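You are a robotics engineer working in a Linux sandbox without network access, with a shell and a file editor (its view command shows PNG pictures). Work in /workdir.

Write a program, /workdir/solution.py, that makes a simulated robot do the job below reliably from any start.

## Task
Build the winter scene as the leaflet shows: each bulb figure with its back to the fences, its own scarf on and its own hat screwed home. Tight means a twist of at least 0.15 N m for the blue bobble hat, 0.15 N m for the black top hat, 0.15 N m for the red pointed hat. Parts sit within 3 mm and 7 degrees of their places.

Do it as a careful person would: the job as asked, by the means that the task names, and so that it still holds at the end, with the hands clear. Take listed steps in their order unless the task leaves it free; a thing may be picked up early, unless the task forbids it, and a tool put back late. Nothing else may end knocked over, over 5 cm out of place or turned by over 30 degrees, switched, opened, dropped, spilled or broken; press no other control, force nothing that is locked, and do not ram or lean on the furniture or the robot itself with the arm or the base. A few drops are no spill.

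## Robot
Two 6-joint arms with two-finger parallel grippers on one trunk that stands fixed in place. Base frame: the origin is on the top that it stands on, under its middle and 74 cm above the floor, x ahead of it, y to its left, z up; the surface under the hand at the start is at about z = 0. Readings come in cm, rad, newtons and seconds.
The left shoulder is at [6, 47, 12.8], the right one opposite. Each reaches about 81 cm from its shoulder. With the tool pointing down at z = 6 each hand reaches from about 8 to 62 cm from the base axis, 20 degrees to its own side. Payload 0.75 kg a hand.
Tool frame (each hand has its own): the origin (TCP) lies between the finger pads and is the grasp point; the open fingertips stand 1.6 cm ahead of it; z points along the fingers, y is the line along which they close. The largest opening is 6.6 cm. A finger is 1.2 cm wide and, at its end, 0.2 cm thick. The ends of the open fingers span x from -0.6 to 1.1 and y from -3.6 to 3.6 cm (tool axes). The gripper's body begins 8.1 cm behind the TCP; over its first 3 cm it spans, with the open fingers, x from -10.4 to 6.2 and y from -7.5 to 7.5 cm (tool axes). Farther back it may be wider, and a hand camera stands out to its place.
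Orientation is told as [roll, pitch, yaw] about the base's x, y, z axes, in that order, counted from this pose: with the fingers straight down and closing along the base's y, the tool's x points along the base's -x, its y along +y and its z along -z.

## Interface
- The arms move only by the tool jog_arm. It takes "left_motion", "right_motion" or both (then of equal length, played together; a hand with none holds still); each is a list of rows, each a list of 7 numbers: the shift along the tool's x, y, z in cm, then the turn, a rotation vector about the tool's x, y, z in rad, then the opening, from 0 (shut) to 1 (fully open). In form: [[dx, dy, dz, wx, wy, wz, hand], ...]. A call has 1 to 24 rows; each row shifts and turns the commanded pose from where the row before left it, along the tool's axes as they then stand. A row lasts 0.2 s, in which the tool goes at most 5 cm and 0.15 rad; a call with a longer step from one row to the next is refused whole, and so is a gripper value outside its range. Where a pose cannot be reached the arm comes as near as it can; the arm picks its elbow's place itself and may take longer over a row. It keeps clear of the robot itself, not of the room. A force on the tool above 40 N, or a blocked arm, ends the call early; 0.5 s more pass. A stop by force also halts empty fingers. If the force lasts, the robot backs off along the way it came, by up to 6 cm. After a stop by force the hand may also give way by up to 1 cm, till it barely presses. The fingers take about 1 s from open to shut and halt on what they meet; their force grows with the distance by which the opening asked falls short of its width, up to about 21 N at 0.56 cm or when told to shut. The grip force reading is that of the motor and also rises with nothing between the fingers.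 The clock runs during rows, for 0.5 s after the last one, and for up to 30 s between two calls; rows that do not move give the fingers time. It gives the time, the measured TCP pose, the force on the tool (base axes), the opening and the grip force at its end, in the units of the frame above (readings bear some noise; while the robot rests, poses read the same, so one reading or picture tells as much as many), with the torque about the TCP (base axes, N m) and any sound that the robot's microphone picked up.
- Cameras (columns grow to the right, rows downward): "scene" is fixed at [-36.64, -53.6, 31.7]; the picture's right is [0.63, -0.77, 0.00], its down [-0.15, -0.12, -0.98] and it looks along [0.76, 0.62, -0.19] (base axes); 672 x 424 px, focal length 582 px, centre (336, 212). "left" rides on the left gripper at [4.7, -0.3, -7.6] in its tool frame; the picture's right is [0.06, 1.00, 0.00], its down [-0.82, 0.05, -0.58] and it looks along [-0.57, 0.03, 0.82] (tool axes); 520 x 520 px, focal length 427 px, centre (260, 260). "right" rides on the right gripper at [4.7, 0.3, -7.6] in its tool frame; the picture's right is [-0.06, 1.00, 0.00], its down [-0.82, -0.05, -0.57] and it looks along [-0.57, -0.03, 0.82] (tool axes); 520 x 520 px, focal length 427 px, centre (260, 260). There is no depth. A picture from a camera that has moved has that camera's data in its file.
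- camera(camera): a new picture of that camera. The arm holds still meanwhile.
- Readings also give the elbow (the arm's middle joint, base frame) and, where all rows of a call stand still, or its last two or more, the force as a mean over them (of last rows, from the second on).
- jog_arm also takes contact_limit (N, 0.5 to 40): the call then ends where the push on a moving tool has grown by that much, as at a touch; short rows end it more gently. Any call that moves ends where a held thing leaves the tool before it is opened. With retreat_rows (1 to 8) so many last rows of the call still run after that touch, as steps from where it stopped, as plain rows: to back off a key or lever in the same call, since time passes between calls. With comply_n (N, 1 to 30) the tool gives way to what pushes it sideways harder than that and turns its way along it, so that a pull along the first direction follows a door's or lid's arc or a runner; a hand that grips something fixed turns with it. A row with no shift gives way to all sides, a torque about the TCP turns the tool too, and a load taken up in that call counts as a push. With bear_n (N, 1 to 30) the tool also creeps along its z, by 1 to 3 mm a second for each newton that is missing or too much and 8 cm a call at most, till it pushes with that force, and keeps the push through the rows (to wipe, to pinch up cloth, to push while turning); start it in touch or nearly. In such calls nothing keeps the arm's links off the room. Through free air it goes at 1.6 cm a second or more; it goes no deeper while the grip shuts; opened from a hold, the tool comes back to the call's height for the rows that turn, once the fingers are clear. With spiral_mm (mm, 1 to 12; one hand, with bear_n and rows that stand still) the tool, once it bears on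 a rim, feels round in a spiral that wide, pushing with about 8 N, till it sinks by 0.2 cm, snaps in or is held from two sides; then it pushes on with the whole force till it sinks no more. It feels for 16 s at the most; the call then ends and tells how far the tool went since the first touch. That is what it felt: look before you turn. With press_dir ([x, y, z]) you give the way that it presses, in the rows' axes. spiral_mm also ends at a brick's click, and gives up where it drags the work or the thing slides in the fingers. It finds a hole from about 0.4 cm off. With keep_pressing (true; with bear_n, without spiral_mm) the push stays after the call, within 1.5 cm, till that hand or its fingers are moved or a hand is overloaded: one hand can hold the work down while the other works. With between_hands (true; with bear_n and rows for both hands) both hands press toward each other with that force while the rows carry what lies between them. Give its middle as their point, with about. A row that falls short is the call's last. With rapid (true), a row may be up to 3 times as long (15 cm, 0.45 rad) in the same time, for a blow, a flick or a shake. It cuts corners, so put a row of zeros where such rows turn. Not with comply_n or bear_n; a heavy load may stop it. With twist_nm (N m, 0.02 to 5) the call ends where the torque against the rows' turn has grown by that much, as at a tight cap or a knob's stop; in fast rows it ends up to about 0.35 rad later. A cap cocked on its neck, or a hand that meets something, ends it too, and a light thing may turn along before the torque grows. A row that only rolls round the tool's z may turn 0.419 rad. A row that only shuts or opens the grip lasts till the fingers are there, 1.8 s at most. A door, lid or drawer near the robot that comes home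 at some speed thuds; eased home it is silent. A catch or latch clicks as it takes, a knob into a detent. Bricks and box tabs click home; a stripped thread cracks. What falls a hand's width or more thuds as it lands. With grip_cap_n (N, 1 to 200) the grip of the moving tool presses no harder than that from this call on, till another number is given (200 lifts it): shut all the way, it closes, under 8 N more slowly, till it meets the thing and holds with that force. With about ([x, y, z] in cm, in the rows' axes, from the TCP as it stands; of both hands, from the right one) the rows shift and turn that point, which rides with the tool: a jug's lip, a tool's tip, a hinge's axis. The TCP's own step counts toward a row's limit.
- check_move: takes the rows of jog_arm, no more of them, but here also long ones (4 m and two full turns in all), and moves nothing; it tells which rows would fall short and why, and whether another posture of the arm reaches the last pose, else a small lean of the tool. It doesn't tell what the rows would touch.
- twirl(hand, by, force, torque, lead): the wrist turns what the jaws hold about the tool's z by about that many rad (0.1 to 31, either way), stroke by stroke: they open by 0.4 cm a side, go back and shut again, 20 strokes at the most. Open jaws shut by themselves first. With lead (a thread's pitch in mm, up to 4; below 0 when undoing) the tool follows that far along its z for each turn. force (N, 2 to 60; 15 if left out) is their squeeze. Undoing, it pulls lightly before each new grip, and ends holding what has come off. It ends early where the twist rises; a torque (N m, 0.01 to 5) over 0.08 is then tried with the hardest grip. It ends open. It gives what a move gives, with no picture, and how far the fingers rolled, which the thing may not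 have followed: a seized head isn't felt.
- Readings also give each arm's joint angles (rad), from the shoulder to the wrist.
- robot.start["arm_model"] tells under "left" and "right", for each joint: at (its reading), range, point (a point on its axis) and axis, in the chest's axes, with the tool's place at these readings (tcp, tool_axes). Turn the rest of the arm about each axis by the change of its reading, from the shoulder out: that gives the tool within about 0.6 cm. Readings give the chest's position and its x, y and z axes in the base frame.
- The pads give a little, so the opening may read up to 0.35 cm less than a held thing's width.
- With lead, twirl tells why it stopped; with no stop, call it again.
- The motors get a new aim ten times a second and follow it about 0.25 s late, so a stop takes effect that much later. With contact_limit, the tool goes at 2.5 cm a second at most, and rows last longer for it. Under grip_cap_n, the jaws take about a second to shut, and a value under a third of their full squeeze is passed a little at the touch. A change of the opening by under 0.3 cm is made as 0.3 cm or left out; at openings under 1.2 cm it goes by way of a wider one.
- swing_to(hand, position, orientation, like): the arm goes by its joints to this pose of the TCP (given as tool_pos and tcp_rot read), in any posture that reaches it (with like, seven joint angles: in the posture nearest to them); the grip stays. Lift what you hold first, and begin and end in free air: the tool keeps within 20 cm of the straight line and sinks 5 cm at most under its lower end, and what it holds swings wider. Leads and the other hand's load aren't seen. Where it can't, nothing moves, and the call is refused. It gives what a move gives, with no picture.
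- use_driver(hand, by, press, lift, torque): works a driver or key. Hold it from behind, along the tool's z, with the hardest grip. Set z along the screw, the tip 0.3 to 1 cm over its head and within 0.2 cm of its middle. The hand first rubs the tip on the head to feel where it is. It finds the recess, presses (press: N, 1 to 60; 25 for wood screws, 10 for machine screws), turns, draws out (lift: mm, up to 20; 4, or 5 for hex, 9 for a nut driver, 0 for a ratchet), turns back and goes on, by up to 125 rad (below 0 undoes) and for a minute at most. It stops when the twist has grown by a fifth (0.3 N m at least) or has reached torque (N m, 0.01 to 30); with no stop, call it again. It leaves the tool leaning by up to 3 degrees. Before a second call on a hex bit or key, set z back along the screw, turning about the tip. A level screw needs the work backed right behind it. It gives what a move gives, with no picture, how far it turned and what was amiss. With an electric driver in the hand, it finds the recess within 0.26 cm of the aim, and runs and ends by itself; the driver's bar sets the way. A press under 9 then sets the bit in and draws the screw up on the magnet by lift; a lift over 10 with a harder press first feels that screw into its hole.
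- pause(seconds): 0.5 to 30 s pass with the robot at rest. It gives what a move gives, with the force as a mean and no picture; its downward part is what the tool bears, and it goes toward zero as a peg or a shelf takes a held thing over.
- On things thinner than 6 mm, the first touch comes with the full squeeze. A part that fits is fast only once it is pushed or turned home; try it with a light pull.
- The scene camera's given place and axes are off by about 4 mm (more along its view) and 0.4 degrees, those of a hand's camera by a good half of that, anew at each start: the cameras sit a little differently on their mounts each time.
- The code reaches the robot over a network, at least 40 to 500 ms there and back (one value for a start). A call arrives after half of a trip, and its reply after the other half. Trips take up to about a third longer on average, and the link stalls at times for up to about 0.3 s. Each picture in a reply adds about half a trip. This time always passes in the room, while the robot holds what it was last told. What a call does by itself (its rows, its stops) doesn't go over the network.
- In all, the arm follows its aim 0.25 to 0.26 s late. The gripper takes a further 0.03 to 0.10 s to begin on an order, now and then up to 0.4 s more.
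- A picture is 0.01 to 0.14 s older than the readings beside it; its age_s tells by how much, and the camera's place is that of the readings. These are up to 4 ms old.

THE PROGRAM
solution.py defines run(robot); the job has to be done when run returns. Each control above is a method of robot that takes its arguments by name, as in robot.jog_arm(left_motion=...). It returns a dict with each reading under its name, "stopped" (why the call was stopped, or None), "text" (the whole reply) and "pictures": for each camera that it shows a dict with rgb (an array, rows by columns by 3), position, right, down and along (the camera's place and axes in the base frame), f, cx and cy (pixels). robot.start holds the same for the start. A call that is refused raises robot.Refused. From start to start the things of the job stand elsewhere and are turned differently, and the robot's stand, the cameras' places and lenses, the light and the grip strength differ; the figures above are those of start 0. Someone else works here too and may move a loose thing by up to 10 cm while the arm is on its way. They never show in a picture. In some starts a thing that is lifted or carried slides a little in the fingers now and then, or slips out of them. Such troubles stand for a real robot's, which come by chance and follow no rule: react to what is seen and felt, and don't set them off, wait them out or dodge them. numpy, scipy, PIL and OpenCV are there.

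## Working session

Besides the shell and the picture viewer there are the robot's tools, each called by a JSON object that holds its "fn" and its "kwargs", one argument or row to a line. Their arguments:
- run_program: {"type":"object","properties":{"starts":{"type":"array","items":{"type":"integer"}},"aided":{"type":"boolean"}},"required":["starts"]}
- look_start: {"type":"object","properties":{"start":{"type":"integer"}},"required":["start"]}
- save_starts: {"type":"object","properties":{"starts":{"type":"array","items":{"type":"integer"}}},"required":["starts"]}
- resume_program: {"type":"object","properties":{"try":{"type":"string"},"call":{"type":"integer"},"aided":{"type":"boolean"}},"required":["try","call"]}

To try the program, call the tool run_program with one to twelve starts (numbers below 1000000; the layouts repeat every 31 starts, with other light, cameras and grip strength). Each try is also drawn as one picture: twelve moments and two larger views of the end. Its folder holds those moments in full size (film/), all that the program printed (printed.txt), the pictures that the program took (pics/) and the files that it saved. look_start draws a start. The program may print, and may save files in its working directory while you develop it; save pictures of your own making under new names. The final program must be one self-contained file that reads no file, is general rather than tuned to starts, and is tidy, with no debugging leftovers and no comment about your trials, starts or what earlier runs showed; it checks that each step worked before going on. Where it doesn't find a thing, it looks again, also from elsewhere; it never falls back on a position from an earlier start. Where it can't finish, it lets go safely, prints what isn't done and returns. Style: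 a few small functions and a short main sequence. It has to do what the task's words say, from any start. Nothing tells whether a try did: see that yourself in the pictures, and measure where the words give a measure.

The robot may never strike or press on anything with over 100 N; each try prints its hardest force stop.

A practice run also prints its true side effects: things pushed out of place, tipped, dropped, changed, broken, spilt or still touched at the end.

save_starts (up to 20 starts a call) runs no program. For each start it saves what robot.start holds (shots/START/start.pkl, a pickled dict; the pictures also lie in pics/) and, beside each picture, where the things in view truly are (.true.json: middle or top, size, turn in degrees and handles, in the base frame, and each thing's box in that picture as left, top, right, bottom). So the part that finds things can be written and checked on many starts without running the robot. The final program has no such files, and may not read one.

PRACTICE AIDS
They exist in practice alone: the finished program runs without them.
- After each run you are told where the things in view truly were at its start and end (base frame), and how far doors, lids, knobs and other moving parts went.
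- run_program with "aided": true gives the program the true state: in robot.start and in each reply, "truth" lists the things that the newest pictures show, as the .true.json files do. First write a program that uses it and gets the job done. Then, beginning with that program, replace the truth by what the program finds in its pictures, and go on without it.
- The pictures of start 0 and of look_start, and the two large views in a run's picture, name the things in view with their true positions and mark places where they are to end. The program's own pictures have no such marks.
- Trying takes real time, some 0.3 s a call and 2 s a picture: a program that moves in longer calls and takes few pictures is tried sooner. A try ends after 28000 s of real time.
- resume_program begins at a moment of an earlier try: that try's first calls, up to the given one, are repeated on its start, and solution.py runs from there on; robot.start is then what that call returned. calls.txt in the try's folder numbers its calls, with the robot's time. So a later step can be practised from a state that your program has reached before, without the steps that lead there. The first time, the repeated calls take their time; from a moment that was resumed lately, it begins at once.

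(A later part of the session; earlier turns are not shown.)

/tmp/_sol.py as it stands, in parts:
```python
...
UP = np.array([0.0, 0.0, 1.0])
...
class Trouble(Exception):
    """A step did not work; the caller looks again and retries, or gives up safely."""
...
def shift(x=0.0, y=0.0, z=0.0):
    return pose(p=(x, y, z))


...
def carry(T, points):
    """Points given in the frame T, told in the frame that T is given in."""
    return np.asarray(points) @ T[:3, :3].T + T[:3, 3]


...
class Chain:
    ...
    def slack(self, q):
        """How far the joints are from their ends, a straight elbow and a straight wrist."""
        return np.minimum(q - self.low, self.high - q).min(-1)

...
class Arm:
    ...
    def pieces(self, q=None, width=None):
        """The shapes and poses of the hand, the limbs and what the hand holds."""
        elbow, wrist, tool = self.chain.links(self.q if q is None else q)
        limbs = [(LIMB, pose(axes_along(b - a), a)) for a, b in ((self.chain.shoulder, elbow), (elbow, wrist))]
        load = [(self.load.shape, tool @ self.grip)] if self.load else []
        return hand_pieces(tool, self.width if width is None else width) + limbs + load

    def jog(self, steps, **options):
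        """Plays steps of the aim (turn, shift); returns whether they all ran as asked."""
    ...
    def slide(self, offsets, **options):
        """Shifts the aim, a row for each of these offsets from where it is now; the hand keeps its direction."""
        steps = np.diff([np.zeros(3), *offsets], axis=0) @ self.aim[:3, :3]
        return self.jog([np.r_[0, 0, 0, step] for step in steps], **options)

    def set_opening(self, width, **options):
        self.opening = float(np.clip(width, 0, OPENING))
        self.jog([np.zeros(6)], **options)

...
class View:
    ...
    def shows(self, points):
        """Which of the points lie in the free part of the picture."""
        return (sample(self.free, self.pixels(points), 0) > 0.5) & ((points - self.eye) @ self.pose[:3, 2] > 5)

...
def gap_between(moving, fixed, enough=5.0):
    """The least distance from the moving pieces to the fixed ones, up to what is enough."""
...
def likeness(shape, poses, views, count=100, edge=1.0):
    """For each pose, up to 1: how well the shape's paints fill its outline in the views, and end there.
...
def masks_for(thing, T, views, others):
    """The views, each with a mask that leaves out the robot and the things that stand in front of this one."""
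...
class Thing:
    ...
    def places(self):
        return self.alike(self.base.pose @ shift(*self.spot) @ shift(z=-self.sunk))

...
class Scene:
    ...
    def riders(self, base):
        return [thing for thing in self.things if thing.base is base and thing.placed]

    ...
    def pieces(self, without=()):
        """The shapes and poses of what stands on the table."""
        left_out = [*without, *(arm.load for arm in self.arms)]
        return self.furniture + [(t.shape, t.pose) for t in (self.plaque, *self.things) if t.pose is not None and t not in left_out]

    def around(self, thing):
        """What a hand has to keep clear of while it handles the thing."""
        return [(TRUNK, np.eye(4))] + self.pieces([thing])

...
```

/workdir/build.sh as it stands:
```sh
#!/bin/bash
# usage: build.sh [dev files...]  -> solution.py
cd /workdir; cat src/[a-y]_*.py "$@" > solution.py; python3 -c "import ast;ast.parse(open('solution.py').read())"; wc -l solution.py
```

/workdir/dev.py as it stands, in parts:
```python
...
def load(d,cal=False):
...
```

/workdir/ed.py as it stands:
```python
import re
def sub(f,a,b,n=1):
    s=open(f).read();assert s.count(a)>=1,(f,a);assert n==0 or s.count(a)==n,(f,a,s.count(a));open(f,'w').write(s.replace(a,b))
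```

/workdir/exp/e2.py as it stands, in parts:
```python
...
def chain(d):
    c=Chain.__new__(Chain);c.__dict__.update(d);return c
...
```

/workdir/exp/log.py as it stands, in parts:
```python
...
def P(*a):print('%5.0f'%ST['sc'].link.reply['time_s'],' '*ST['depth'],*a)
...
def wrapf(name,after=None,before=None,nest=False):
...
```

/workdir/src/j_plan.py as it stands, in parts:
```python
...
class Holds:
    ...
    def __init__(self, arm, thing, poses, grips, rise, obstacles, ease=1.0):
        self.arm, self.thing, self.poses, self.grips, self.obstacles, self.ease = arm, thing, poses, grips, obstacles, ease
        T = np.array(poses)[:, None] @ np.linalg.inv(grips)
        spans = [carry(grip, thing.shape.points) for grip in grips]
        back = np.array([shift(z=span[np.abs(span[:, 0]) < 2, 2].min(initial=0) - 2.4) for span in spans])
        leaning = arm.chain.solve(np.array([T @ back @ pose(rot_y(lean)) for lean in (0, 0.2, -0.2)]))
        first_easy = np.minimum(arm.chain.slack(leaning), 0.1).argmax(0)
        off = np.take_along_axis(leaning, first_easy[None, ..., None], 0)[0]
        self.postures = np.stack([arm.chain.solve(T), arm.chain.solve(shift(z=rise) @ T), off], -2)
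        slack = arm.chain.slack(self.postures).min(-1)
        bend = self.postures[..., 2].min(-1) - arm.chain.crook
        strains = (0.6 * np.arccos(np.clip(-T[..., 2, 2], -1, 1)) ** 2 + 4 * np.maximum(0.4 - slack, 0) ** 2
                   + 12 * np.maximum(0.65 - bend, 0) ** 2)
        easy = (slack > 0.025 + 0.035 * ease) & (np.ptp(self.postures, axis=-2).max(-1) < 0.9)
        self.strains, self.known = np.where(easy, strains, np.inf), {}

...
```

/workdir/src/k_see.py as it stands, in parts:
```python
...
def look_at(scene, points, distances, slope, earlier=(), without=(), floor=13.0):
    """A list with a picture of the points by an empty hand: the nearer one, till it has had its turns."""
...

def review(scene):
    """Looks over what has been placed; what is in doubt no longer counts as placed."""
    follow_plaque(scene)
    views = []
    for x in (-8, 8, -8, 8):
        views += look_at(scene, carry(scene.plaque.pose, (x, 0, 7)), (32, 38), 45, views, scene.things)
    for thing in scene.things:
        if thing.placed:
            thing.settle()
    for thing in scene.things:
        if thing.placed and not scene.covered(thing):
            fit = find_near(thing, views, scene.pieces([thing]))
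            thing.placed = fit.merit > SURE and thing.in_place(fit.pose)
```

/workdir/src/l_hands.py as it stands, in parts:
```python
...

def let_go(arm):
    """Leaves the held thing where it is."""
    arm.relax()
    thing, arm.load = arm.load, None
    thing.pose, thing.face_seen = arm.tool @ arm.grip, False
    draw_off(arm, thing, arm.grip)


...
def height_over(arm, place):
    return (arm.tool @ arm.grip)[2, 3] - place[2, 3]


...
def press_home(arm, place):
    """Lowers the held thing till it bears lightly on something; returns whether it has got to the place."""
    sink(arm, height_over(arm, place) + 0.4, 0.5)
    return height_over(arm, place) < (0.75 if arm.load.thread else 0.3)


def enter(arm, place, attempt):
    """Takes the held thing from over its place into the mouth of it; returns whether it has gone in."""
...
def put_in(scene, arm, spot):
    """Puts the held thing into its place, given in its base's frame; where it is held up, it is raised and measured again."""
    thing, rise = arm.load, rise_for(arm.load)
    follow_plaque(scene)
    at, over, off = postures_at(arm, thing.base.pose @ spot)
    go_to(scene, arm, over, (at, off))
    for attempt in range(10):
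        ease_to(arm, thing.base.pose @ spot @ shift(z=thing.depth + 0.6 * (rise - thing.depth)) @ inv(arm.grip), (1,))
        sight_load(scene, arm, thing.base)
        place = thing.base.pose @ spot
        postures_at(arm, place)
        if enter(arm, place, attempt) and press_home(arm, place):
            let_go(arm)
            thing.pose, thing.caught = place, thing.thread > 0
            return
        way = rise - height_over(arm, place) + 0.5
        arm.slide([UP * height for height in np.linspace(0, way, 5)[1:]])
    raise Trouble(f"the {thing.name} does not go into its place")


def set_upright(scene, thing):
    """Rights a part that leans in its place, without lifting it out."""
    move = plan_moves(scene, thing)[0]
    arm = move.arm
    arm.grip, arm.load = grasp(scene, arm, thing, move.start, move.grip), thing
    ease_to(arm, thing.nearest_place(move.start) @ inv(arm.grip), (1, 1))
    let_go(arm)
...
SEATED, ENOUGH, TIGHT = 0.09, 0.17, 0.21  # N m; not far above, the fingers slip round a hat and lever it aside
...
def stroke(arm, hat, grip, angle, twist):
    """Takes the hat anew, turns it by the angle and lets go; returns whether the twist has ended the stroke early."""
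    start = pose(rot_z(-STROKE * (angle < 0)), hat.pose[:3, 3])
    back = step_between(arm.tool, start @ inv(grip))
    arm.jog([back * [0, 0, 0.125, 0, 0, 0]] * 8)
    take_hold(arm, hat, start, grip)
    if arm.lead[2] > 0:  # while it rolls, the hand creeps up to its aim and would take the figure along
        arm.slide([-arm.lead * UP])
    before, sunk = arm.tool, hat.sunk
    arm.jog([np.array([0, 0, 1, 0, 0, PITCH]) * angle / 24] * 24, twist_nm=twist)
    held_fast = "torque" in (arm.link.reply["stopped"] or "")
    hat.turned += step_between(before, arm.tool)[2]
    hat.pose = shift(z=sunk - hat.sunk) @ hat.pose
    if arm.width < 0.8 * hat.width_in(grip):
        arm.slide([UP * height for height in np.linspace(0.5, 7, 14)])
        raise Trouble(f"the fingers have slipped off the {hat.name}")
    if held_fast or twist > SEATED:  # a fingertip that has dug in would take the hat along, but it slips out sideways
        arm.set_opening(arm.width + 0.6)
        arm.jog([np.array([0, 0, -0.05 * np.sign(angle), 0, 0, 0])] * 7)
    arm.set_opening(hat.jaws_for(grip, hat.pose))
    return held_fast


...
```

```bash
cd /workdir && cat > _e.py <<'EOF'
from ed import sub
sub('src/j_plan.py','''                   + 12 * np.maximum(0.65 - bend, 0) ** 2)''','''                   + 12 * np.maximum(0.65 - bend, 0) ** 2 + 50 * ease * np.maximum(0.53 - bend, 0) ** 2)''')
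sub('src/l_hands.py','''def let_go(arm):''','''def loosen(arm, roll):
    """Opens the fingers a little and rolls them: a tip that has dug into a hat would take it along, but it slips out sideways."""
    arm.set_opening(arm.width + 0.6)
    arm.jog([np.array([0, 0, roll / 7, 0, 0, 0])] * 7)


def roomier_roll(scene, arm, angle):
    """The roll of the hand by this angle, one way or the other, that leaves it more room."""
    def room(roll):
        q = arm.q + [0, 0, 0, 0, 0, arm.chain.sign * roll]
        return min(gap_between(arm.pieces(q)[:1], scene.around(arm.load)), 20 * arm.chain.slack(q))

    return max(angle, -angle, key=room)


def let_go(arm):''')
sub('src/l_hands.py','''        if enter(arm, place, attempt) and press_home(arm, place):
            let_go(arm)
            thing.pose, thing.caught = place, thing.thread > 0
            return
        way = rise - height_over(arm, place) + 0.5
        arm.slide([UP * height for height in np.linspace(0, way, 5)[1:]])
    raise Trouble(f"the {thing.name} does not go into its place")
''','''        if enter(arm, place, attempt) and press_home(arm, place):
            break
        way = rise - height_over(arm, place) + 0.5
        arm.slide([UP * height for height in np.linspace(0, way, 5)[1:]])
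        if thing.thread and has_come_along(scene, arm):
            enter(arm, place, 0)
            press_home(arm, place)
            break
    else:
        raise Trouble(f"the {thing.name} does not go into its place")
    if thing.thread:
        loosen(arm, roomier_roll(scene, arm, 0.28))
    let_go(arm)
    thing.pose, thing.caught = place, thing.thread > 0
''')
sub('src/l_hands.py','''    if held_fast or twist > SEATED:  # a fingertip that has dug in would take the hat along, but it slips out sideways
        arm.set_opening(arm.width + 0.6)
        arm.jog([np.array([0, 0, -0.05 * np.sign(angle), 0, 0, 0])] * 7)
''','''    loosen(arm, -0.35 * np.sign(angle))
''')
sub('src/k_see.py','''def review(scene):''','''def has_come_along(scene, arm):
    """Whether the held hat has caught its thread and lifted its figure, as the figure's scarf shows."""
    hat, ring = arm.load, scene.riders(arm.load.base)[0]
    views = look_at(scene, carry(ring.pose, ring.shape.points[::12]), (24, 30, 38), 28, (), [hat, hat.base, ring], 7.5)
    lifted = shift(*(arm.tool @ arm.grip - hat.places()[0])[:3, 3]) @ ring.pose
    down, up = likeness(ring.shape, np.array([ring.pose, lifted]), masks_for(ring, ring.pose, views, scene.pieces([ring])))
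    return up > down + 0.05


def review(scene):''')
EOF
python3 _e.py; (timeout 500 python3 _p1.py "range(0,31,2)" > _pa.txt & timeout 500 python3 _p1.py "range(1,31,2)" > _pb.txt; wait); cat _pa.txt _pb.txt | sort -n > _p_new.txt; diff <(sed 's/ [0-9]*s$//; s/ ([0-9]*s)//g' _p_old.txt) <(sed 's/ [0-9]*s$//; s/ ([0-9]*s)//g' _p_new.txt) | cut -c1-250
```

```text
15c15
< 14 penguin l100>L[58. 37.  4.] l80>[52. 44.  0.] l0 | elf l80>[52. 46.  0.] l0 | yellow scarf r50@-0.0,1.1 BEND0.63
---
> 14 penguin l100>L[58. 37.  4.] l80>[52. 44.  0.] l0 | elf l80>[52. 46.  0.] l0 | yellow scarf r10@0.0,1.1>[18.  3.  0.] l10@0.0,1.1
27,29c27,29
< 26 purple scarf r30@-0.0,1.1 BEND0.56 | pointed hat r80>L[14.  1.  2.] l70
< 27 yellow scarf r0@0.0,1.1>[19. -7.  0.] l10@0.0,1.1 | bobble hat r40 BEND0.63 | right fence l0@-1.4,5.0 BEND0.70
< 28 plaque 0.05>0.12 by [2.8 1.5] 0 | left fence l0@-3.1,5.0 BEND0.52
---
> 26 pointed hat r80>L[14.  1.  2.] l80
> 27 yellow scarf r0@0.0,1.1>[19. -7.  0.] l10@0.0,1.1 | right fence l0@-1.4,5.0 BEND0.70
> 28 plaque 0.05>0.12 by [2.8 1.5] 0
```

```bash
cd /workdir && cat >> exp/log.py <<'EOF'
def _hca(sc,a,_h=has_come_along,_l=likeness):
    got=[]
    globals()['likeness']=lambda *x,**k:got.append(_l(*x,**k)) or got[-1]
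    try:r=_h(sc,a)
    finally:globals()['likeness']=_l
    P('!!ALONG' if r else 'along?',r,got[-1]);return r
has_come_along=_hca
wrapf('roomier_roll',lambda r,m,sc,a,x:P('roll',r,'room %.1f'%gap_between(a.pieces(a.q+[0,0,0,0,0,a.chain.sign*r])[:1],sc.around(a.load))))
EOF
cat > exp/r.py <<'EOF'
RESUME=('082_start179',418);UPTO=9
def _enter(a,p,k,_e=enter):
    n=ST['forced',a.load.name]=ST.get(('forced',a.load.name),0)+1
    if n==1:return False
    r=_e(a,p,k)
    if r and not ST.get(('done',a.load.name)):press_home(a,p);ST['done',a.load.name]=1;return False
    return r
enter=_enter
EOF
./build.sh src/z_main.py exp/log.py exp/r.py
```

```text
2549 solution.py
```

{"fn": "resume_program", "kwargs": {
  "try": "082_start179",
  "call": 418,
  "aided": true
}}

```text
start 179: the program ran to its end; ended at 4620 s after 1470 calls; force stops 0; side effects: none; picture: runs/088_start179/film.png
truly, at the start (base frame, cm): pale blue plaque middle [28.3, 4.7, 0.9], turned -168.0 degrees; penguin bulb middle [44.0, 37.5, 6.6], turned -90.0 degrees; yellow scarf ring middle [31.9, -31.4, 2.0], turned 95.0 degrees; snowman bulb middle [44.0, 30.0, 6.6], turned 0.0 degrees; red scarf ring middle [30.6, -15.8, 2.0], turned 95.0 degrees; elf bulb middle [44.1, 45.0, 6.6], turned -90.0 degrees; purple scarf ring middle [31.3, -23.6, 2.0], turned 95.0 degrees; wooden fir tree middle [39.9, 44.5, 2.6], turned -123.0 degrees; craft stick fence middle [28.0, 43.5, 4.0], turned -90.0 degrees; wooden fir tree middle [36.6, 34.2, 5.7], turned 68.0 degrees; craft stick fence middle [28.0, 31.5, 4.0], turned -90.0 degrees; blue bobble hat middle [39.6, -22.3, 3.1], turned -10.0 degrees; black top hat middle [38.6, -29.5, 2.5], turned 86.0 degrees; red pointed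 hat middle [46.8, -16.8, 2.2], turned -34.0 degrees; hat board middle [37.2, -23.1, 0.8], turned -85.0 degrees; figure board middle [37.0, 37.5, 1.2], turned -90.0 degrees
truly, at the end (base frame, cm): pale blue plaque middle [30.8, 5.1, 0.9], turned -169.0 degrees; penguin bulb middle [39.1, 9.5, 6.5], turned -171.0 degrees; yellow scarf ring middle [39.1, 9.6, 7.4], turned 62.0 degrees; snowman bulb middle [30.3, 7.8, 6.5], turned -171.0 degrees; red scarf ring middle [30.3, 7.9, 7.4], turned 105.0 degrees; elf bulb middle [23.9, -2.6, 4.2], turned -173.0 degrees; purple scarf ring middle [23.3, -7.4, 2.2], turned 110.0 degrees; wooden fir tree middle [39.4, 44.5, 2.6], turned -144.0 degrees; craft stick fence middle [28.0, 43.5, 4.0], turned -90.0 degrees; wooden fir tree middle [36.6, 34.2, 5.7], turned 68.0 degrees; craft stick fence middle [28.0, 31.5, 4.0], turned -90.0 degrees; blue bobble hat middle [39.1, 9.5, 12.4], turned 106.0 degrees; black top hat middle [30.3, 7.8, 11.8], turned -64.0 degrees; red pointed hat middle [23.1, -9.4, 1.5], turned -172.0 degrees; yellow t-shirt middle [43.2, -46.9, 3.1], its own corners (two of the hem, then the upper outer ends) [[44.3, -50.1, 0.9], [45.0, -47.5, 0.1], [51.8, -41.1, 0.1], [33.2, -49.6, 0.2]], the middle of its top edge [41.5, -42.5, 0.2], 21% lying open; figure board middle [37.0, 37.5, 1.2], turned -90.0 degrees
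```

```bash
cd /workdir && grep -E "==|along|ALONG|home|HOME|BLOCK|roll|Trying|MOVED.*bulb|turned|Error|retrieve" runs/088_start179/out.txt | sed 's/  */ /g' | cut -c1-120
```

```text
 958 == bobble hat 2 cpu2 real384 mem417 call419
 1026 along? False [ 0.08 -0.15]
 1065 home d[ 0.05 -0.08 0.07] t0.1 y0.1 [ 6.5 10.9 3.9] 3.43
 1070 !!MOVED penguin bulb [39.1, 9.6, 6.5] -169.0 0 -> [39.1, 9.4, 8.5] -171.0 1
 1070 !!ALONG True [-0.15 0.04]
 1094 BLOCKED d[0.16 0.01 1.15] t0.3 y0.1
 1097 NOT HOME d[ 0.3 -0. 1.13] t1.0 y0.2 [5. 9.5 8.8] 3.33
 1097 roll 0.28 room 5.0
 1108 == bobble hat 3 cpu9 real467 mem417 call494
 1117 !!MOVED penguin bulb [39.1, 9.4, 8.5] -171.0 1 -> [36.1, 2.9, 4.6] 136.0 98
 1360 retrieve
 1387 == penguin 3 cpu39 real603 mem417 call594
 1486 home d[-0.28 0.18 -0.06] t0.5 y-0.1 [1.8 0.4 8.4] 3.37
 1492 == penguin 4 cpu51 real663 mem417 call635
 1620 home d[-0.34 0.32 0.04] t1.2 y-0.3 [ 1.3 -1. 7.8] 3.47
 1670 home d[-0.34 0.36 0.05] t1.4 y-0.3 [ 0.3 -2. 8.5] 3.43
 1678 == penguin 5 cpu63 real773 mem417 call719
 1726 == yellow scarf 3 cpu72 real802 mem417 call740
Trying again: the left arm finds no way.
 1788 == yellow scarf 4 cpu82 real835 mem417 call762
Trying again: the left arm finds no way.
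 1850 == yellow scarf 5 cpu92 real867 mem417 call784
Trying again: the left arm finds no way.
 1907 == yellow scarf 6 cpu100 real895 mem417 call806
Trying again: the left arm finds no way.
 1969 == yellow scarf 7 cpu108 real926 mem417 call828
 2021 == yellow scarf 8 cpu113 real950 mem417 call852
 2066 == yellow scarf 9 cpu117 real972 mem417 call874
 2095 == bobble hat 4 cpu125 real990 mem417 call882
 2244 turned 1.13 of 1.92 -> 12.5 left True [' w3.47 tq0.12', '! w3.43 tq-0.06']
 2261 turned 0.19 of 0.42 -> 12.7 left True ['! w3.43 tq-0.06', '! w3.33 tq0.05']
 2266 == bobble hat 5 cpu127 real1079 mem417 call947
 2276 == top hat 1 cpu127 real1083 mem417 call952
 2338 along? False [ 0.19 -0.15]
 2377 home d[ 0.09 -0.03 0.01] t0.3 y0.0 [ 5.8 12.5 6.4] 3.33
 2380 !!MOVED snowman bulb [30.3, 7.9, 6.5] -169.0 0 -> [30.1, 7.7, 9.0] -169.0 1
 2380 !!ALONG True [-0.15 0.14]
 2402 BLOCKED d[0. 0. 1.12] t0.4 y-0.0
 2406 NOT HOME d[-0.1 0.03 1.1 ] t0.6 y-0.1 [4.3 8.9 7.6] 3.33
 2406 roll -0.28 room 5.0
 2416 == top hat 2 cpu133 real1166 mem417 call1023
 2418 !!MOVED snowman bulb [30.1, 7.7, 9.0] -169.0 1 -> [30.4, 0.3, 4.4] -172.0 103
 2507 retrieve
 2538 == snowman 3 cpu152 real1230 mem417 call1068
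 2624 home d[-0.27 0.27 0.11] t1.0 y0.1 [2.6 6.8 5.2] 3.5
 2630 == snowman 4 cpu159 real1281 mem417 call1107
 2788 home d[-0.17 0.25 -0.01] t1.1 y-0.4 [ 3.2 -3.6 11.7] 3.33
 2828 home d[-0.05 0.16 0.08] t1.7 y0.3 [ 3.1 -4.4 6.9] 3.33
 2834 == snowman 5 cpu177 real1401 mem417 call1194
 2882 == red scarf 3 cpu183 real1427 mem417 call1214
 2920 == red scarf 4 cpu188 real1447 mem417 call1233
 2939 == top hat 3 cpu189 real1456 mem417 call1240
 3086 turned 0.84 of 1.92 -> 12.3 left True [' w3.33 tq0.14', '! w3.33 tq-0.11']
 3104 turned 0.40 of 0.42 -> 12.7 left False ['! w3.33 tq-0.11', ' w3.33 tq0.39']
 3116 turned 0.06 of 0.42 -> 12.8 left True [' w3.33 tq0.39', '! w3.47 tq0.01']
 3120 == top hat 4 cpu191 real1553 mem417 call1313
 3131 == pointed hat 1 cpu192 real1558 mem417 call1318
 3202 along? False [ 0.09 -0.15]
 3240 home d[ 0.13 -0.04 -0.06] t1.1 y0.3 [-1.6 -4. 7.1] 3.33
 3244 !!MOVED elf bulb [21.4, 6.2, 6.5] -169.0 0 -> [21.4, 6.1, 7.0] -169.0 0
 3244 !!ALONG True [-0.15 0.04]
 3262 NOT HOME d[ 0.1 -0.08 1.05] t1.3 y0.5 [ 0.5 -1.1 7.1] 3.33
 3262 roll 0.28 room 4.1
 3272 == pointed hat 2 cpu199 real1645 mem417 call1388
 3275 !!MOVED elf bulb [21.4, 6.1, 7.0] -169.0 0 -> [21.6, 2.7, 6.9] -164.0 38
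 3293 !!MOVED elf bulb [21.6, 2.7, 6.8] -163.0 39 -> [23.9, -2.6, 4.2] -173.0 111
Trying again: the pointed hat is not found.
 3500 == pointed hat 3 cpu219 real1759 mem417 call1476
Trying again: the pointed hat is not found.
 3704 == pointed hat 4 cpu231 real1847 mem417 call1553
Trying again: the pointed hat is not found.
 3928 == pointed hat 5 cpu248 real1949 mem417 call1636
Trying again: the pointed hat is not found.
 4136 == pointed hat 6 cpu262 real2040 mem417 call1713
Trying again: the pointed hat is not found.
 4371 == pointed hat 7 cpu283 real2149 mem417 call1799
Trying again: the pointed hat is not found.
```

```bash
cd /workdir; ls; wc -l src/*; cat exp/r.py; cat build.sh
```

```text
_b.py
_c.py
_e.py
_p1.py
_p_new.txt
_p_old.txt
_pa.txt
_pb.txt
_q1.py
_r1.py
_s.py
_t.py
_w.txt
build.sh
cal
ctx.sh
data
dev.py
ed.py
exp
keep_grip
mont.py
old
pics
rep.sh
rl.py
runs
shots
solution.py
src
start0
tab.py
tab2.py
v
   181 src/a_geom.py
   196 src/b_shapes.py
    99 src/c_models.py
   149 src/d_arm.py
   268 src/e_view.py
   176 src/f_move.py
   230 src/g_find.py
   187 src/h_job.py
   248 src/j_plan.py
   212 src/k_see.py
   282 src/l_hands.py
   127 src/z_main.py
  2355 total
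RESUME=('082_start179',418);UPTO=9
def _enter(a,p,k,_e=enter):
    n=ST['forced',a.load.name]=ST.get(('forced',a.load.name),0)+1
    if n==1:return False
    r=_e(a,p,k)
    if r and not ST.get(('done',a.load.name)):press_home(a,p);ST['done',a.load.name]=1;return False
    return r
enter=_enter
#!/bin/bash
# usage: build.sh [dev files...]  -> solution.py
cd /workdir; cat src/[a-y]_*.py "$@" > solution.py; python3 -c "import ast;ast.parse(open('solution.py').read())"; wc -l solution.py
```

```bash
cd /workdir; cat src/l_hands.py
```

```text
# ---------------------------------------------------------------- taking and placing

def draw_off(arm, thing, grip):
    """Opens the fingers and draws them off the thing; slowly, since it may cling to a pad."""
    arm.set_opening(thing.jaws_for(grip, arm.tool @ grip))
    glide(arm, arm.chain.tool(postures_for(arm, thing, arm.tool @ grip, grip)[2]), 0.3)


def loosen(arm, roll):
    """Opens the fingers a little and rolls them: a tip that has dug into a hat would take it along, but it slips out sideways."""
    arm.set_opening(arm.width + 0.6)
    arm.jog([np.array([0, 0, roll / 7, 0, 0, 0])] * 7)


def roomier_roll(scene, arm, angle):
    """The roll of the hand by this angle, one way or the other, that leaves it more room."""
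    def room(roll):
        q = arm.q + [0, 0, 0, 0, 0, arm.chain.sign * roll]
        return min(gap_between(arm.pieces(q)[:1], scene.around(arm.load)), 20 * arm.chain.slack(q))

    return max(angle, -angle, key=room)


def let_go(arm):
    """Leaves the held thing where it is."""
    arm.relax()
    thing, arm.load = arm.load, None
    thing.pose, thing.face_seen = arm.tool @ arm.grip, False
    draw_off(arm, thing, arm.grip)


def approach(scene, arm, thing, start, grip, rise=0.0):
    """Brings the open fingers before a thing whose pose counts as start; returns that pose as the hand then sees it."""
    turn = inv(thing.pose) @ start
    *later, off = postures_for(arm, thing, start, grip, rise)
    arm.set_opening(thing.jaws_for(grip, start))
    go_to(scene, arm, off, later)
    if thing is not scene.plaque:
        last_look(scene, arm, thing)
    return thing.pose @ turn


def take_hold(arm, thing, start, grip):
    """Brings the fingers round the thing and shuts them; returns the grip that they then have."""
    T = start @ inv(grip)
    if length((arm.tool - T)[:3, 3]) < 1 or ease_to(arm, T):
        edge_to(arm, T)
        miss = step_between(arm.tool, T)
        arm.set_opening(0)
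        if abs(arm.width - thing.width_in(grip)) < 0.45:
            return nudged(np.eye(4), miss * [0, 1, 0, 1, 0, 1]) @ grip
    draw_off(arm, thing, grip)
    raise Trouble(f"the fingers have missed the {thing.name}")


def grasp(scene, arm, thing, start, grip, rise=0.0):
    return take_hold(arm, thing, approach(scene, arm, thing, start, grip, rise), grip)


def pick_up(scene, thing, move):
    arm, lift = move.arm, lift_for(thing)
    arm.grip, arm.load = grasp(scene, arm, thing, move.start, move.grip, lift), thing
    glide(arm, shift(z=lift) @ arm.tool, 0.6)


def hand_over(scene, give, take):
    """Passes the held thing from one hand to the other."""
    giver, taker, thing = give.arm, take.arm, give.arm.load
    go_to(scene, giver, giver.chain.solve(give.end @ inv(give.grip)))
    sight_load(scene, giver)
    ease_to(giver, give.end @ inv(giver.grip), (1, 1))
    thing.pose = giver.tool @ giver.grip
    grip = grasp(scene, taker, thing, thing.pose @ inv(give.end) @ take.start, take.grip)
    let_go(giver)
    taker.grip, taker.load = grip, thing
    taker.check_load()


def height_over(arm, place):
    return (arm.tool @ arm.grip)[2, 3] - place[2, 3]


def line_up(arm, goal, within):
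    """Lowers the held thing through the air, over and over, until it comes to rest this near the goal.

    Sticky joints land a little differently each time; after a steady descent they go on straight.
    """
    outward = unit((goal[:3, 3] - arm.chain.shoulder) * [1, 1, 0])
    sideways, stick = np.cross(UP, outward), FRICTION_LAG[0] * length(goal[:3, 3] - arm.chain.shoulder)
    for attempt in range(14):
        here = arm.tool @ arm.grip
        miss, turn = goal[:3, 3] - here[:3, 3], rot_vector(goal[:3, :3] @ here[:3, :3].T)
        askew = length(turn * [1, 1, 1.6]) > 0.9 * DEG + within / 10
        if attempt and length(miss * [1, 1, 0.35]) < within * (1 + attempt / 12) and not askew:
            return
        if askew:
            turned = pose(rot(turn) @ arm.aim[:3, :3], arm.aim[:3, 3] + np.cross(turn, arm.tool[:3, 3] - here[:3, 3]) + UP)
            arm.jog(arm.steps_through([arm.motors.solve(turned)], 1))
        swing = not attempt or askew or abs(miss @ sideways) > 0.6 * within
        miss = miss * (1 if attempt < 2 else 0.7) - (0 if swing else (miss @ sideways) * sideways) - askew * UP
        rows = zip((1.2, 1.5, 1.5, 1.5, 1.25, 1, 0.75, 0.5, 0.25, 0), (0, -2, -2, -0.5, 1, 1, 0, 0, 0, 0))
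        if not arm.slide([miss + up * UP + swing * side * stick * sideways for up, side in rows]):
            raise Trouble(f"the {arm.side} arm does not bring the {arm.load.name} over its place")


def sink(arm, depth, slack):
    """Lowers the tool in small steps; returns whether it went down this far without being held up."""
    top = arm.tool[2, 3]
    for asked in itertools.count(0.2, 0.2):
        arm.slide([-0.1 * UP, -0.2 * UP])
        gone = top - arm.tool[2, 3]
        if gone > depth or asked - gone > slack:
            return gone > depth


def press_home(arm, place):
    """Lowers the held thing till it bears lightly on something; returns whether it has got to the place."""
    sink(arm, height_over(arm, place) + 0.4, 0.5)
    return height_over(arm, place) < (0.75 if arm.load.thread else 0.3)


def enter(arm, place, attempt):
    """Takes the held thing from over its place into the mouth of it; returns whether it has gone in."""
    thing = arm.load
    if not (thing.snug or thing.thread):
        return ease_to(arm, place @ shift(z=thing.depth + 0.3) @ inv(arm.grip), (1,)) and \
            ease_to(arm, place @ shift(z=1.5) @ inv(arm.grip))
    aside = 0.04 * max(attempt - 1, 0) ** 0.5 * rot_z(2.4 * attempt)[:, 0]
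    line_up(arm, place @ shift(*aside[:2], thing.depth + 0.3), 0.045 if thing.snug else 0.08)
    return sink(arm, height_over(arm, place) - thing.depth + 0.3, 0.45)


def postures_at(arm, place):
    """The postures in which the held thing goes into a place, unless it lies in the fingers so that the wrist cannot turn it there."""
    postures = postures_for(arm, arm.load, place, arm.grip, rise_for(arm.load))
    if abs(postures[0, 5]) > arm.chain.high[5] - 0.02:
        raise Trouble(f"the {arm.load.name} has to be taken anew")
    return postures


def put_in(scene, arm, spot):
    """Puts the held thing into its place, given in its base's frame; where it is held up, it is raised and measured again."""
    thing, rise = arm.load, rise_for(arm.load)
    follow_plaque(scene)
    at, over, off = postures_at(arm, thing.base.pose @ spot)
    go_to(scene, arm, over, (at, off))
    for attempt in range(10):
        ease_to(arm, thing.base.pose @ spot @ shift(z=thing.depth + 0.6 * (rise - thing.depth)) @ inv(arm.grip), (1,))
        sight_load(scene, arm, thing.base)
        place = thing.base.pose @ spot
        postures_at(arm, place)
        if enter(arm, place, attempt) and press_home(arm, place):
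            break
        way = rise - height_over(arm, place) + 0.5
        arm.slide([UP * height for height in np.linspace(0, way, 5)[1:]])
        if thing.thread and has_come_along(scene, arm):
            enter(arm, place, 0)
            press_home(arm, place)
            break
    else:
        raise Trouble(f"the {thing.name} does not go into its place")
    if thing.thread:
        loosen(arm, roomier_roll(scene, arm, 0.28))
    let_go(arm)
    thing.pose, thing.caught = place, thing.thread > 0


def set_upright(scene, thing):
    """Rights a part that leans in its place, without lifting it out."""
    move = plan_moves(scene, thing)[0]
    arm = move.arm
    arm.grip, arm.load = grasp(scene, arm, thing, move.start, move.grip), thing
    ease_to(arm, thing.nearest_place(move.start) @ inv(arm.grip), (1, 1))
    let_go(arm)


def set_down(scene, arm, rest):
    """Sets the held thing down on the table."""
    at, over, off = postures_for(arm, arm.load, rest, arm.grip, 2.6)
    go_to(scene, arm, over, (at, off))
    with suppress(Unseen):
        sight_load(scene, arm)
    rest = rest @ pose(rot_z(heading(inv(rest) @ arm.tool @ arm.grip)))
    if not ease_to(arm, shift(z=0.4) @ rest @ inv(arm.grip), (0.5, 1)):
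        raise Trouble(f"the {arm.load.name} does not get down to the table")
    press_home(arm, rest)
    let_go(arm)


def put_away(scene, arm):
    """Sets down what the arm holds wherever there is room for it, or else where it is."""
    thing = arm.load
    thing.pose = arm.tool @ arm.grip
    ways = (Holds(arm, thing, ends, [arm.grip], 2.6, scene.around(thing), 0.2)
            for lying in (not thing.stands, thing.stands) for ends in rests(scene, thing, lying))
    for holds in itertools.islice((holds for holds in ways if holds.best()[0] < np.inf), 3):
        with suppress(Trouble):
            set_down(scene, arm, holds.pose_for(0))
        if not arm.load:
            return
    sink(arm, 30, 0.8)
    let_go(arm)


def shift_plaque(scene):
    """Where the arms reach the plaque badly, slides it a little, pinched at the front of its middle pocket."""
    follow_plaque(scene)
    plaque, goal = scene.plaque, better_plaque_pose(scene)
    if goal is None:
        return
    grips = [plaque.pinches[0].grip(turn, pitch) for turn, pitch in grid((0, 180), (0, -20, 20)) * DEG]
    holds = [[Holds(arm, plaque, [T], grips, 0, scene.around(plaque)) for T in (plaque.pose, goal)] for arm in scene.arms]
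    cost, arm, grip = min(((here.best(g)[0] + there.best(g)[0], here.arm, grip) for here, there in holds
                           for g, grip in enumerate(grips)), key=lambda option: option[0])
    if cost < np.inf:
        grip = grasp(scene, arm, plaque, plaque.pose, grip)
        for _ in range(2):
            glide(arm, goal @ inv(grip), 0.4, still=1)
            arm.learn()
        arm.forget_aim()
        arm.jog([np.zeros(6)])
        plaque.pose = flattened(arm.tool @ grip)
        draw_off(arm, plaque, grip)


# ---------------------------------------------------------------- screwing

STROKE = 1.92
SEATED, ENOUGH, TIGHT = 0.09, 0.17, 0.21  # N m; not far above, the fingers slip round a hat and lever it aside


def screwing_hold(scene, hat):
    """The arm and the grip with which the hat is best turned from straight above, through a whole stroke."""
    options, place = [], shift(*hat.places()[0][:3, 3])
    for arm in scene.arms:
        outward = np.arctan2(*(hat.middle - arm.chain.shoulder)[1::-1])
        grips = [hat.pinches[0].grip(outward + share * STROKE) for share in (0.5, 0.25, 0, -0.25, -0.5)]
        holds = Holds(arm, hat, [place], grips, hat.sunk - hat.thread, scene.around(hat), 0)
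        options.append((max(holds.best(g)[0] for g in range(len(grips))), arm, grips[0]))
    cost, arm, grip = min(options, key=lambda option: option[0])
    if cost == np.inf:
        raise Trouble(f"no hand reaches the {hat.name} from above")
    return arm, grip


def stroke(arm, hat, grip, angle, twist):
    """Takes the hat anew, turns it by the angle and lets go; returns whether the twist has ended the stroke early."""
    start = pose(rot_z(-STROKE * (angle < 0)), hat.pose[:3, 3])
    back = step_between(arm.tool, start @ inv(grip))
    arm.jog([back * [0, 0, 0.125, 0, 0, 0]] * 8)
    take_hold(arm, hat, start, grip)
    if arm.lead[2] > 0:  # while it rolls, the hand creeps up to its aim and would take the figure along
        arm.slide([-arm.lead * UP])
    before, sunk = arm.tool, hat.sunk
    arm.jog([np.array([0, 0, 1, 0, 0, PITCH]) * angle / 24] * 24, twist_nm=twist)
    held_fast = "torque" in (arm.link.reply["stopped"] or "")
    hat.turned += step_between(before, arm.tool)[2]
    hat.pose = shift(z=sunk - hat.sunk) @ hat.pose
    if arm.width < 0.8 * hat.width_in(grip):
        arm.slide([UP * height for height in np.linspace(0.5, 7, 14)])
        raise Trouble(f"the fingers have slipped off the {hat.name}")
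    loosen(arm, -0.35 * np.sign(angle))
    arm.set_opening(hat.jaws_for(grip, hat.pose))
    return held_fast


def screw_home(scene, hat):
    """Screws the hat on, quickly down to its seat and then slowly till it is tight. One that jams early is undone."""
    arm, grip = screwing_hold(scene, hat)
    approach(scene, arm, hat, shift(*hat.pose[:3, 3]), grip)
    whole, fast = hat.thread / PITCH, False
    while not fast and hat.turned < 2 * whole:
        fast = stroke(arm, hat, grip, STROKE, SEATED) and any(stroke(arm, hat, grip, 0.42, twist) for twist in (TIGHT, TIGHT, ENOUGH))
    hat.placed, hat.tight = False, fast and hat.turned > 0.8 * whole
    for _ in range(0 if hat.tight else 1 + int(min(hat.turned, whole) / STROKE)):
        stroke(arm, hat, grip, -STROKE, 2 * TIGHT)
    draw_off(arm, hat, grip)
    if not hat.tight:
        hat.turned = 0.0
        raise Trouble(f"the {hat.name} has not taken its thread")
```

```bash
cd /workdir; cat src/z_main.py src/h_job.py
```

```text
# ---------------------------------------------------------------- main sequence

def persist(action, *arguments):
    """Does something, and up to twice more if it gives trouble, unless a held thing has been lost."""
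    for _ in range(2):
        try:
            return action(*arguments)
        except Dropped:
            raise
        except Trouble as trouble:
            print(f"Trying again: {trouble}.")
    return action(*arguments)


def bring(scene, thing):
    """Takes a thing to its place, or to where it can be taken better."""
    moves = plan_moves(scene, thing)
    final = moves[-1]
    spot = inv(thing.base.pose) @ final.end
    pick_up(scene, thing, moves[0])
    for give, take in itertools.pairwise(moves):
        persist(hand_over, scene, give, take)
        park(scene, give.arm)
    if final.last:
        persist(put_in, scene, final.arm, spot)
    else:
        set_down(scene, final.arm, final.end)


def bring_back(scene, hat):
    """Puts back a figure that has left its pocket with its hat on; meanwhile it is one thing with what it wears."""
    figure, z, crown = hat.base, hat.spot[2] - hat.sunk, hat.pinches[0]
    own, ring, T = (figure.shape, figure.pinches), next(t for t in scene.things if t.base is figure), hat.pose @ shift(z=-z)
    for thing in (figure, ring, hat):
        thing.lose()
    figure.pose, figure.shape, figure.pinches = T, figure.shape.topped(hat.shape, z), (Pinch(crown.point + z * UP, crown.width),)
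    build(scene, [[figure]])
    if figure.placed:
        figure.shape, figure.pinches = own
        ring.pose, hat.pose = ring.places()[0], hat.places()[0]


def retrieve(scene, hat):
    """Sees to a hat that was put on and is not in its place: it sits askew, has taken its figure along, or has come off."""
    figure = hat.base
    if hat.in_place(hat.pose, 10 * DEG):
        screw_home(scene, hat)
    elif inspect(scene, figure) and figure.in_place(figure.pose):
        hat.caught, hat.turned, hat.tight = False, 0.0, False
    else:
        bring_back(scene, hat)


def advance(scene, thing):
    """Brings a thing one move nearer to being done; returns whether it had to be touched."""
    locate(scene, thing)
    if thing.tries > 1 and not thing.in_place(thing.pose):
        follow_plaque(scene)
    if thing.in_place(thing.pose):
        thing.settle()
        if thing.done:
            return False
        screw_home(scene, thing)
    elif thing.caught:
        retrieve(scene, thing)
    elif thing.in_place(thing.pose, 9 * DEG) and (thing.tries % 4 or scene.covered(thing)):
        set_upright(scene, thing)
    else:
        bring(scene, thing)
    return True


def free_hands(scene):
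    """Sets down what the hands hold and draws both arms back."""
    for arm in scene.arms:
        with suppress(Trouble):
            if arm.load:
                put_away(scene, arm)
    for arm in scene.arms:
        with suppress(Trouble):
            park(scene, arm)


def next_thing(steps):
    """Of the earliest step that is not finished, the part that has given the least trouble."""
    for step in steps:
        undone = [thing for thing in step if not thing.done]
        if undone:
            return min(undone, key=lambda thing: thing.troubles)
    return None


def build(scene, steps):
    """Works through the steps in their order, and looks the work over at the end and after any trouble."""
    touched = False
    while touched or next_thing(steps):
        thing = next_thing(steps)
        if not thing:
            persist(review, scene)
            touched = False
        elif thing.troubles > 5 or thing.tries > 14:
            return
        else:
            thing.tries += 1
            try:
                touched |= advance(scene, thing)
            except Trouble as trouble:
                print(f"Trying again: {trouble}.")
                thing.troubles += 1
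                free_hands(scene)
                persist(review, scene)


def run(robot):
    scene = Scene(robot)
    try:
        persist(survey, scene)
        with suppress(Trouble):
            persist(shift_plaque, scene)
        build(scene, scene.steps)
    except (Trouble, robot.Refused) as trouble:
        print(f"Stopped: {trouble}.")
    free_hands(scene)
    undone = [thing.name for thing in scene.things if not thing.done]
    print("Not done: " + ", ".join(undone) + "." if undone else "The winter scene is built.")


# ---------------------------------------------------------------- the job

ANY_TURN = tuple(range(0, 360, 15))
PAD = 0.8  # how far ahead of the TCP the fingers meet a thing
SURE = 0.75  # the merit of a fit that leaves no doubt
PITCH = 0.36 / (2 * np.pi)  # how far a hat goes down for each rad


@dataclass(frozen=True)
class Pinch:
    """A place where the fingers may take a thing."""
    point: tuple
    width: float
    firm: bool = True  # if not, it only serves to get the thing out of a corner
    pad: float = PAD
    roll: float = 0.0  # at 0 they close across the thing's axis, at a right angle along it

    def grip(self, azimuth=0.0, pitch=0.0):
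        """The thing's pose in the tool's frame."""
        return inv(pose(rot_z(azimuth) @ rot_x(self.roll) @ hand_axes(0, pitch), self.point) @ shift(z=-self.pad))


@dataclass(eq=False)
class Thing:
    """A part of the scene. Its angles are in degrees."""
    name: str
    shape: Shape
    base: "Thing" = None  # what it goes into or onto
    spot: tuple = (0, 0, 0)  # where it is put, in the base's frame
    fits: tuple = ANY_TURN  # the turns that it may have there
    depth: float = 1.1  # how far it goes down into or over its base
    thread: float = 0.0  # how much farther it is screwed
    tips: tuple = ((0, 0, 0.3),)  # the points that meet the base first
    pinches: tuple = ()  # best first
    stands: bool = True  # whether it can be stood on the table
    turns: tuple = (0,)  # turns that look different
    tilts: tuple = ()  # tilts at which it may lie about
    least_merit: float = 0.56  # of a fit that is believed
    pose: np.ndarray = None
    last_seen: np.ndarray = None
    face_seen: bool = False
    placed: bool = False
    caught: bool = False  # whether its thread may have taken, so that its base would be lifted with it
    turned: float = 0.0  # how far it has been screwed on, in rad
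    tight: bool = False
    tries: int = 0
    troubles: int = 0

    @property
    def middle(self):
        return carry(self.pose, self.shape.middle)

    @property
    def snug(self):
        """Whether it goes into a close hole, rather than loosely over a figure."""
        return self.base.shape is PLAQUE

    @property
    def sunk(self):
        return np.clip(self.turned * PITCH, 0, self.thread)

    @property
    def done(self):
        return self.placed and (self.tight or not self.thread)

    def alike(self, T):
        """The poses that are as good as this one."""
        return [T @ pose(rot_z(turn * DEG)) for turn in self.fits]

    def places(self):
        return self.alike(self.base.pose @ shift(*self.spot) @ shift(z=-self.sunk))

    def width_in(self, grip):
        pad = carry(inv(grip), PAD * UP)
        return min(self.pinches, key=lambda pinch: length(pinch.point - pad)).width

    def jaws_for(self, grip, T):
        """The opening that clears it at this pose; a hat on a figure gets more, to peel it off a pad that it clings to."""
        return min(self.width_in(grip) + (3.0 if self.thread and T[2, 3] > 9 else 1.8), OPENING)

    def nearest_place(self, T):
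        return min(self.places(), key=lambda place: abs(heading(inv(place) @ T)))

    def in_place(self, T, play=0.0):
        """Whether it sits in its place when it has this pose, as nearly as pictures can tell; it may lean more by the play."""
        if not self.base.placed:
            return False
        off = inv(self.nearest_place(T)) @ T
        aside, above = length(carry(off, self.shape.middle)[:2]), off[2, 3]
        upright = lean(off) < (2.8 if not self.stands else 5 if self.snug else 6) * DEG + play
        return bool(aside < (0.8 if self.thread else 0.5) + 2 * play and abs(above) < 0.45 and upright and abs(heading(off)) < 30 * DEG)

    def settle(self):
        """Notes that it sits in its place, which then tells its pose better than pictures do."""
        self.pose, self.placed = self.nearest_place(self.pose), True

    def lose(self):
        """Notes that it is no longer where it was."""
        self.last_seen = self.last_seen if self.pose is None else self.middle
        self.pose, self.placed, self.face_seen = None, False, False

    def adopt(self, fit):
        """Takes the fit's pose if it is likely enough; returns whether it is."""
        if fit.merit < self.least_merit:
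            return False
        self.face_seen = fit.face_seen or self.face_seen and length(step_between(self.pose, fit.pose)[:3]) < 30 * DEG
        self.pose = fit.pose
        return True


def leaflet_steps(plaque):
    """The parts, step by step as the leaflet has them; the figures face the plaque's -y, away from the fences."""
    cap, ball = Pinch((0, 0, 10.2), 2.5), Pinch((0, 0, 4.4), 6.0, False)
    figures = [Thing(name, shape, plaque, (*pocket, 0.7), (0,), pinches=(cap, ball), turns=(0, 180, 90, 270), tilts=(104,))
               for name, shape, pocket in zip(("penguin", "snowman", "elf"), (PENGUIN, SNOWMAN, ELF), PLAQUE.POCKETS)]
    rims = Pinch((0, 0, 0.75), 5.55), Pinch((0, 0, 1.05), 5.55)
    scarves = [Thing(f"{paint} scarf", scarf(paint), figure, (0, 0, 6.2), depth=5.3, pinches=rims)
               for paint, figure in zip(("yellow", "red", "purple"), figures)]
    crown, bobble = Pinch((0, 0, 1.75), 3.35), Pinch((0, 0, 5.6), 1.1, False, 1.25)
    kinds = (("bobble", BOBBLE_HAT, (crown,), 100), ("top", TOP_HAT, (crown,), 97), ("pointed", POINTED_HAT, (crown, bobble), 108))
    hats = [Thing(f"{name} hat", shape, figure, (0, 0, 10.08), depth=1.4, thread=0.72, pinches=pinches, tilts=(tilt,))
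            for (name, shape, pinches, tilt), figure in zip(kinds, figures)]
    sides = (("left", -1), ("right", 1))
    rails = Pinch((0, 0, 5.15), 0.72), *(Pinch((x, 0, 4.95), 0.72) for x in (-1.4, 1.4, -3.1, 3.1))
    picket = (Pinch((0, 0, 4.0), 4.6, False, 1.35, roll * DEG) for roll in (90, -90))
    fence_pinches = (*rails, *picket)
    fences = [Thing(f"{name} fence", FENCE, plaque, (4.7 * side, 5, 0.7), (0, 180), tips=((-3, 0, 0.3), (3, 0, 0.3)),
                    pinches=fence_pinches, stands=False, turns=ANY_TURN[:12], tilts=(90,), least_merit=0.45) for name, side in sides]
    tiers = Pinch((0, 0, 7.7), 2.25), Pinch((0, 0, 3.45), 3.85)
    trees = [Thing(f"{name} tree", TREE, plaque, (12.5 * side, 4, 0.7), pinches=tiers, stands=False, tilts=(75, 102))
             for name, side in sides]
    return [figures, scarves, hats, fences, trees]


class Scene:
    """What is known of the arms and of the things on the table."""

    def __init__(self, robot):
        self.link = Link(robot)
        self.arms = [Arm(self.link, side) for side in ("left", "right")]
        self.plaque = Thing("plaque", PLAQUE, fits=(0,), pinches=(Pinch((0, -5.62, 1.85), 2.7),), placed=True)
        self.steps = leaflet_steps(self.plaque)
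        self.things = [thing for step in self.steps for thing in step]
        self.furniture, self.ground = [(UNSEEN, np.eye(4))], None

    def other(self, arm):
        return self.arms[arm is self.arms[0]]

    def riders(self, base):
        return [thing for thing in self.things if thing.base is base and thing.placed]

    def covered(self, thing):
        """Whether a scarf or a hat has been put on over it."""
        later = self.things[self.things.index(thing) + 1:]
        return any(t.base in (thing, thing.base) and not t.snug and (t.placed or t.caught) for t in later)

    def move_base(self, base, T):
        """Notes a thing's new pose; what sits on it has gone along."""
        for rider in self.riders(base):
            self.move_base(rider, T @ inv(base.pose) @ rider.pose)
        base.pose = T

    def pieces(self, without=()):
        """The shapes and poses of what stands on the table."""
        left_out = [*without, *(arm.load for arm in self.arms)]
        return self.furniture + [(t.shape, t.pose) for t in (self.plaque, *self.things) if t.pose is not None and t not in left_out]

    def around(self, thing):
        """What a hand has to keep clear of while it handles the thing."""
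        return [(TRUNK, np.eye(4))] + self.pieces([thing])

    def obstacles(self, arm):
        mate = self.other(arm)
        return self.around(None) + [piece for q in (mate.q, *mate.booked) for piece in mate.pieces(q)]

    def screens(self, arm, without=()):
        """What may hide things from this arm's camera."""
        mate = self.other(arm)
        return [p for p in self.pieces(without) if p[0] is not UNSEEN] + mate.pieces()[:5 if mate.load in without else None]

    def picture(self, arm):
        view = arm.picture()
        view.robot = self.other(arm).pieces()[:5] + arm.pieces()[3:5] + [a.foot for a in self.arms]
        view.tools = {a: a.tool for a in self.arms}
        return view
```

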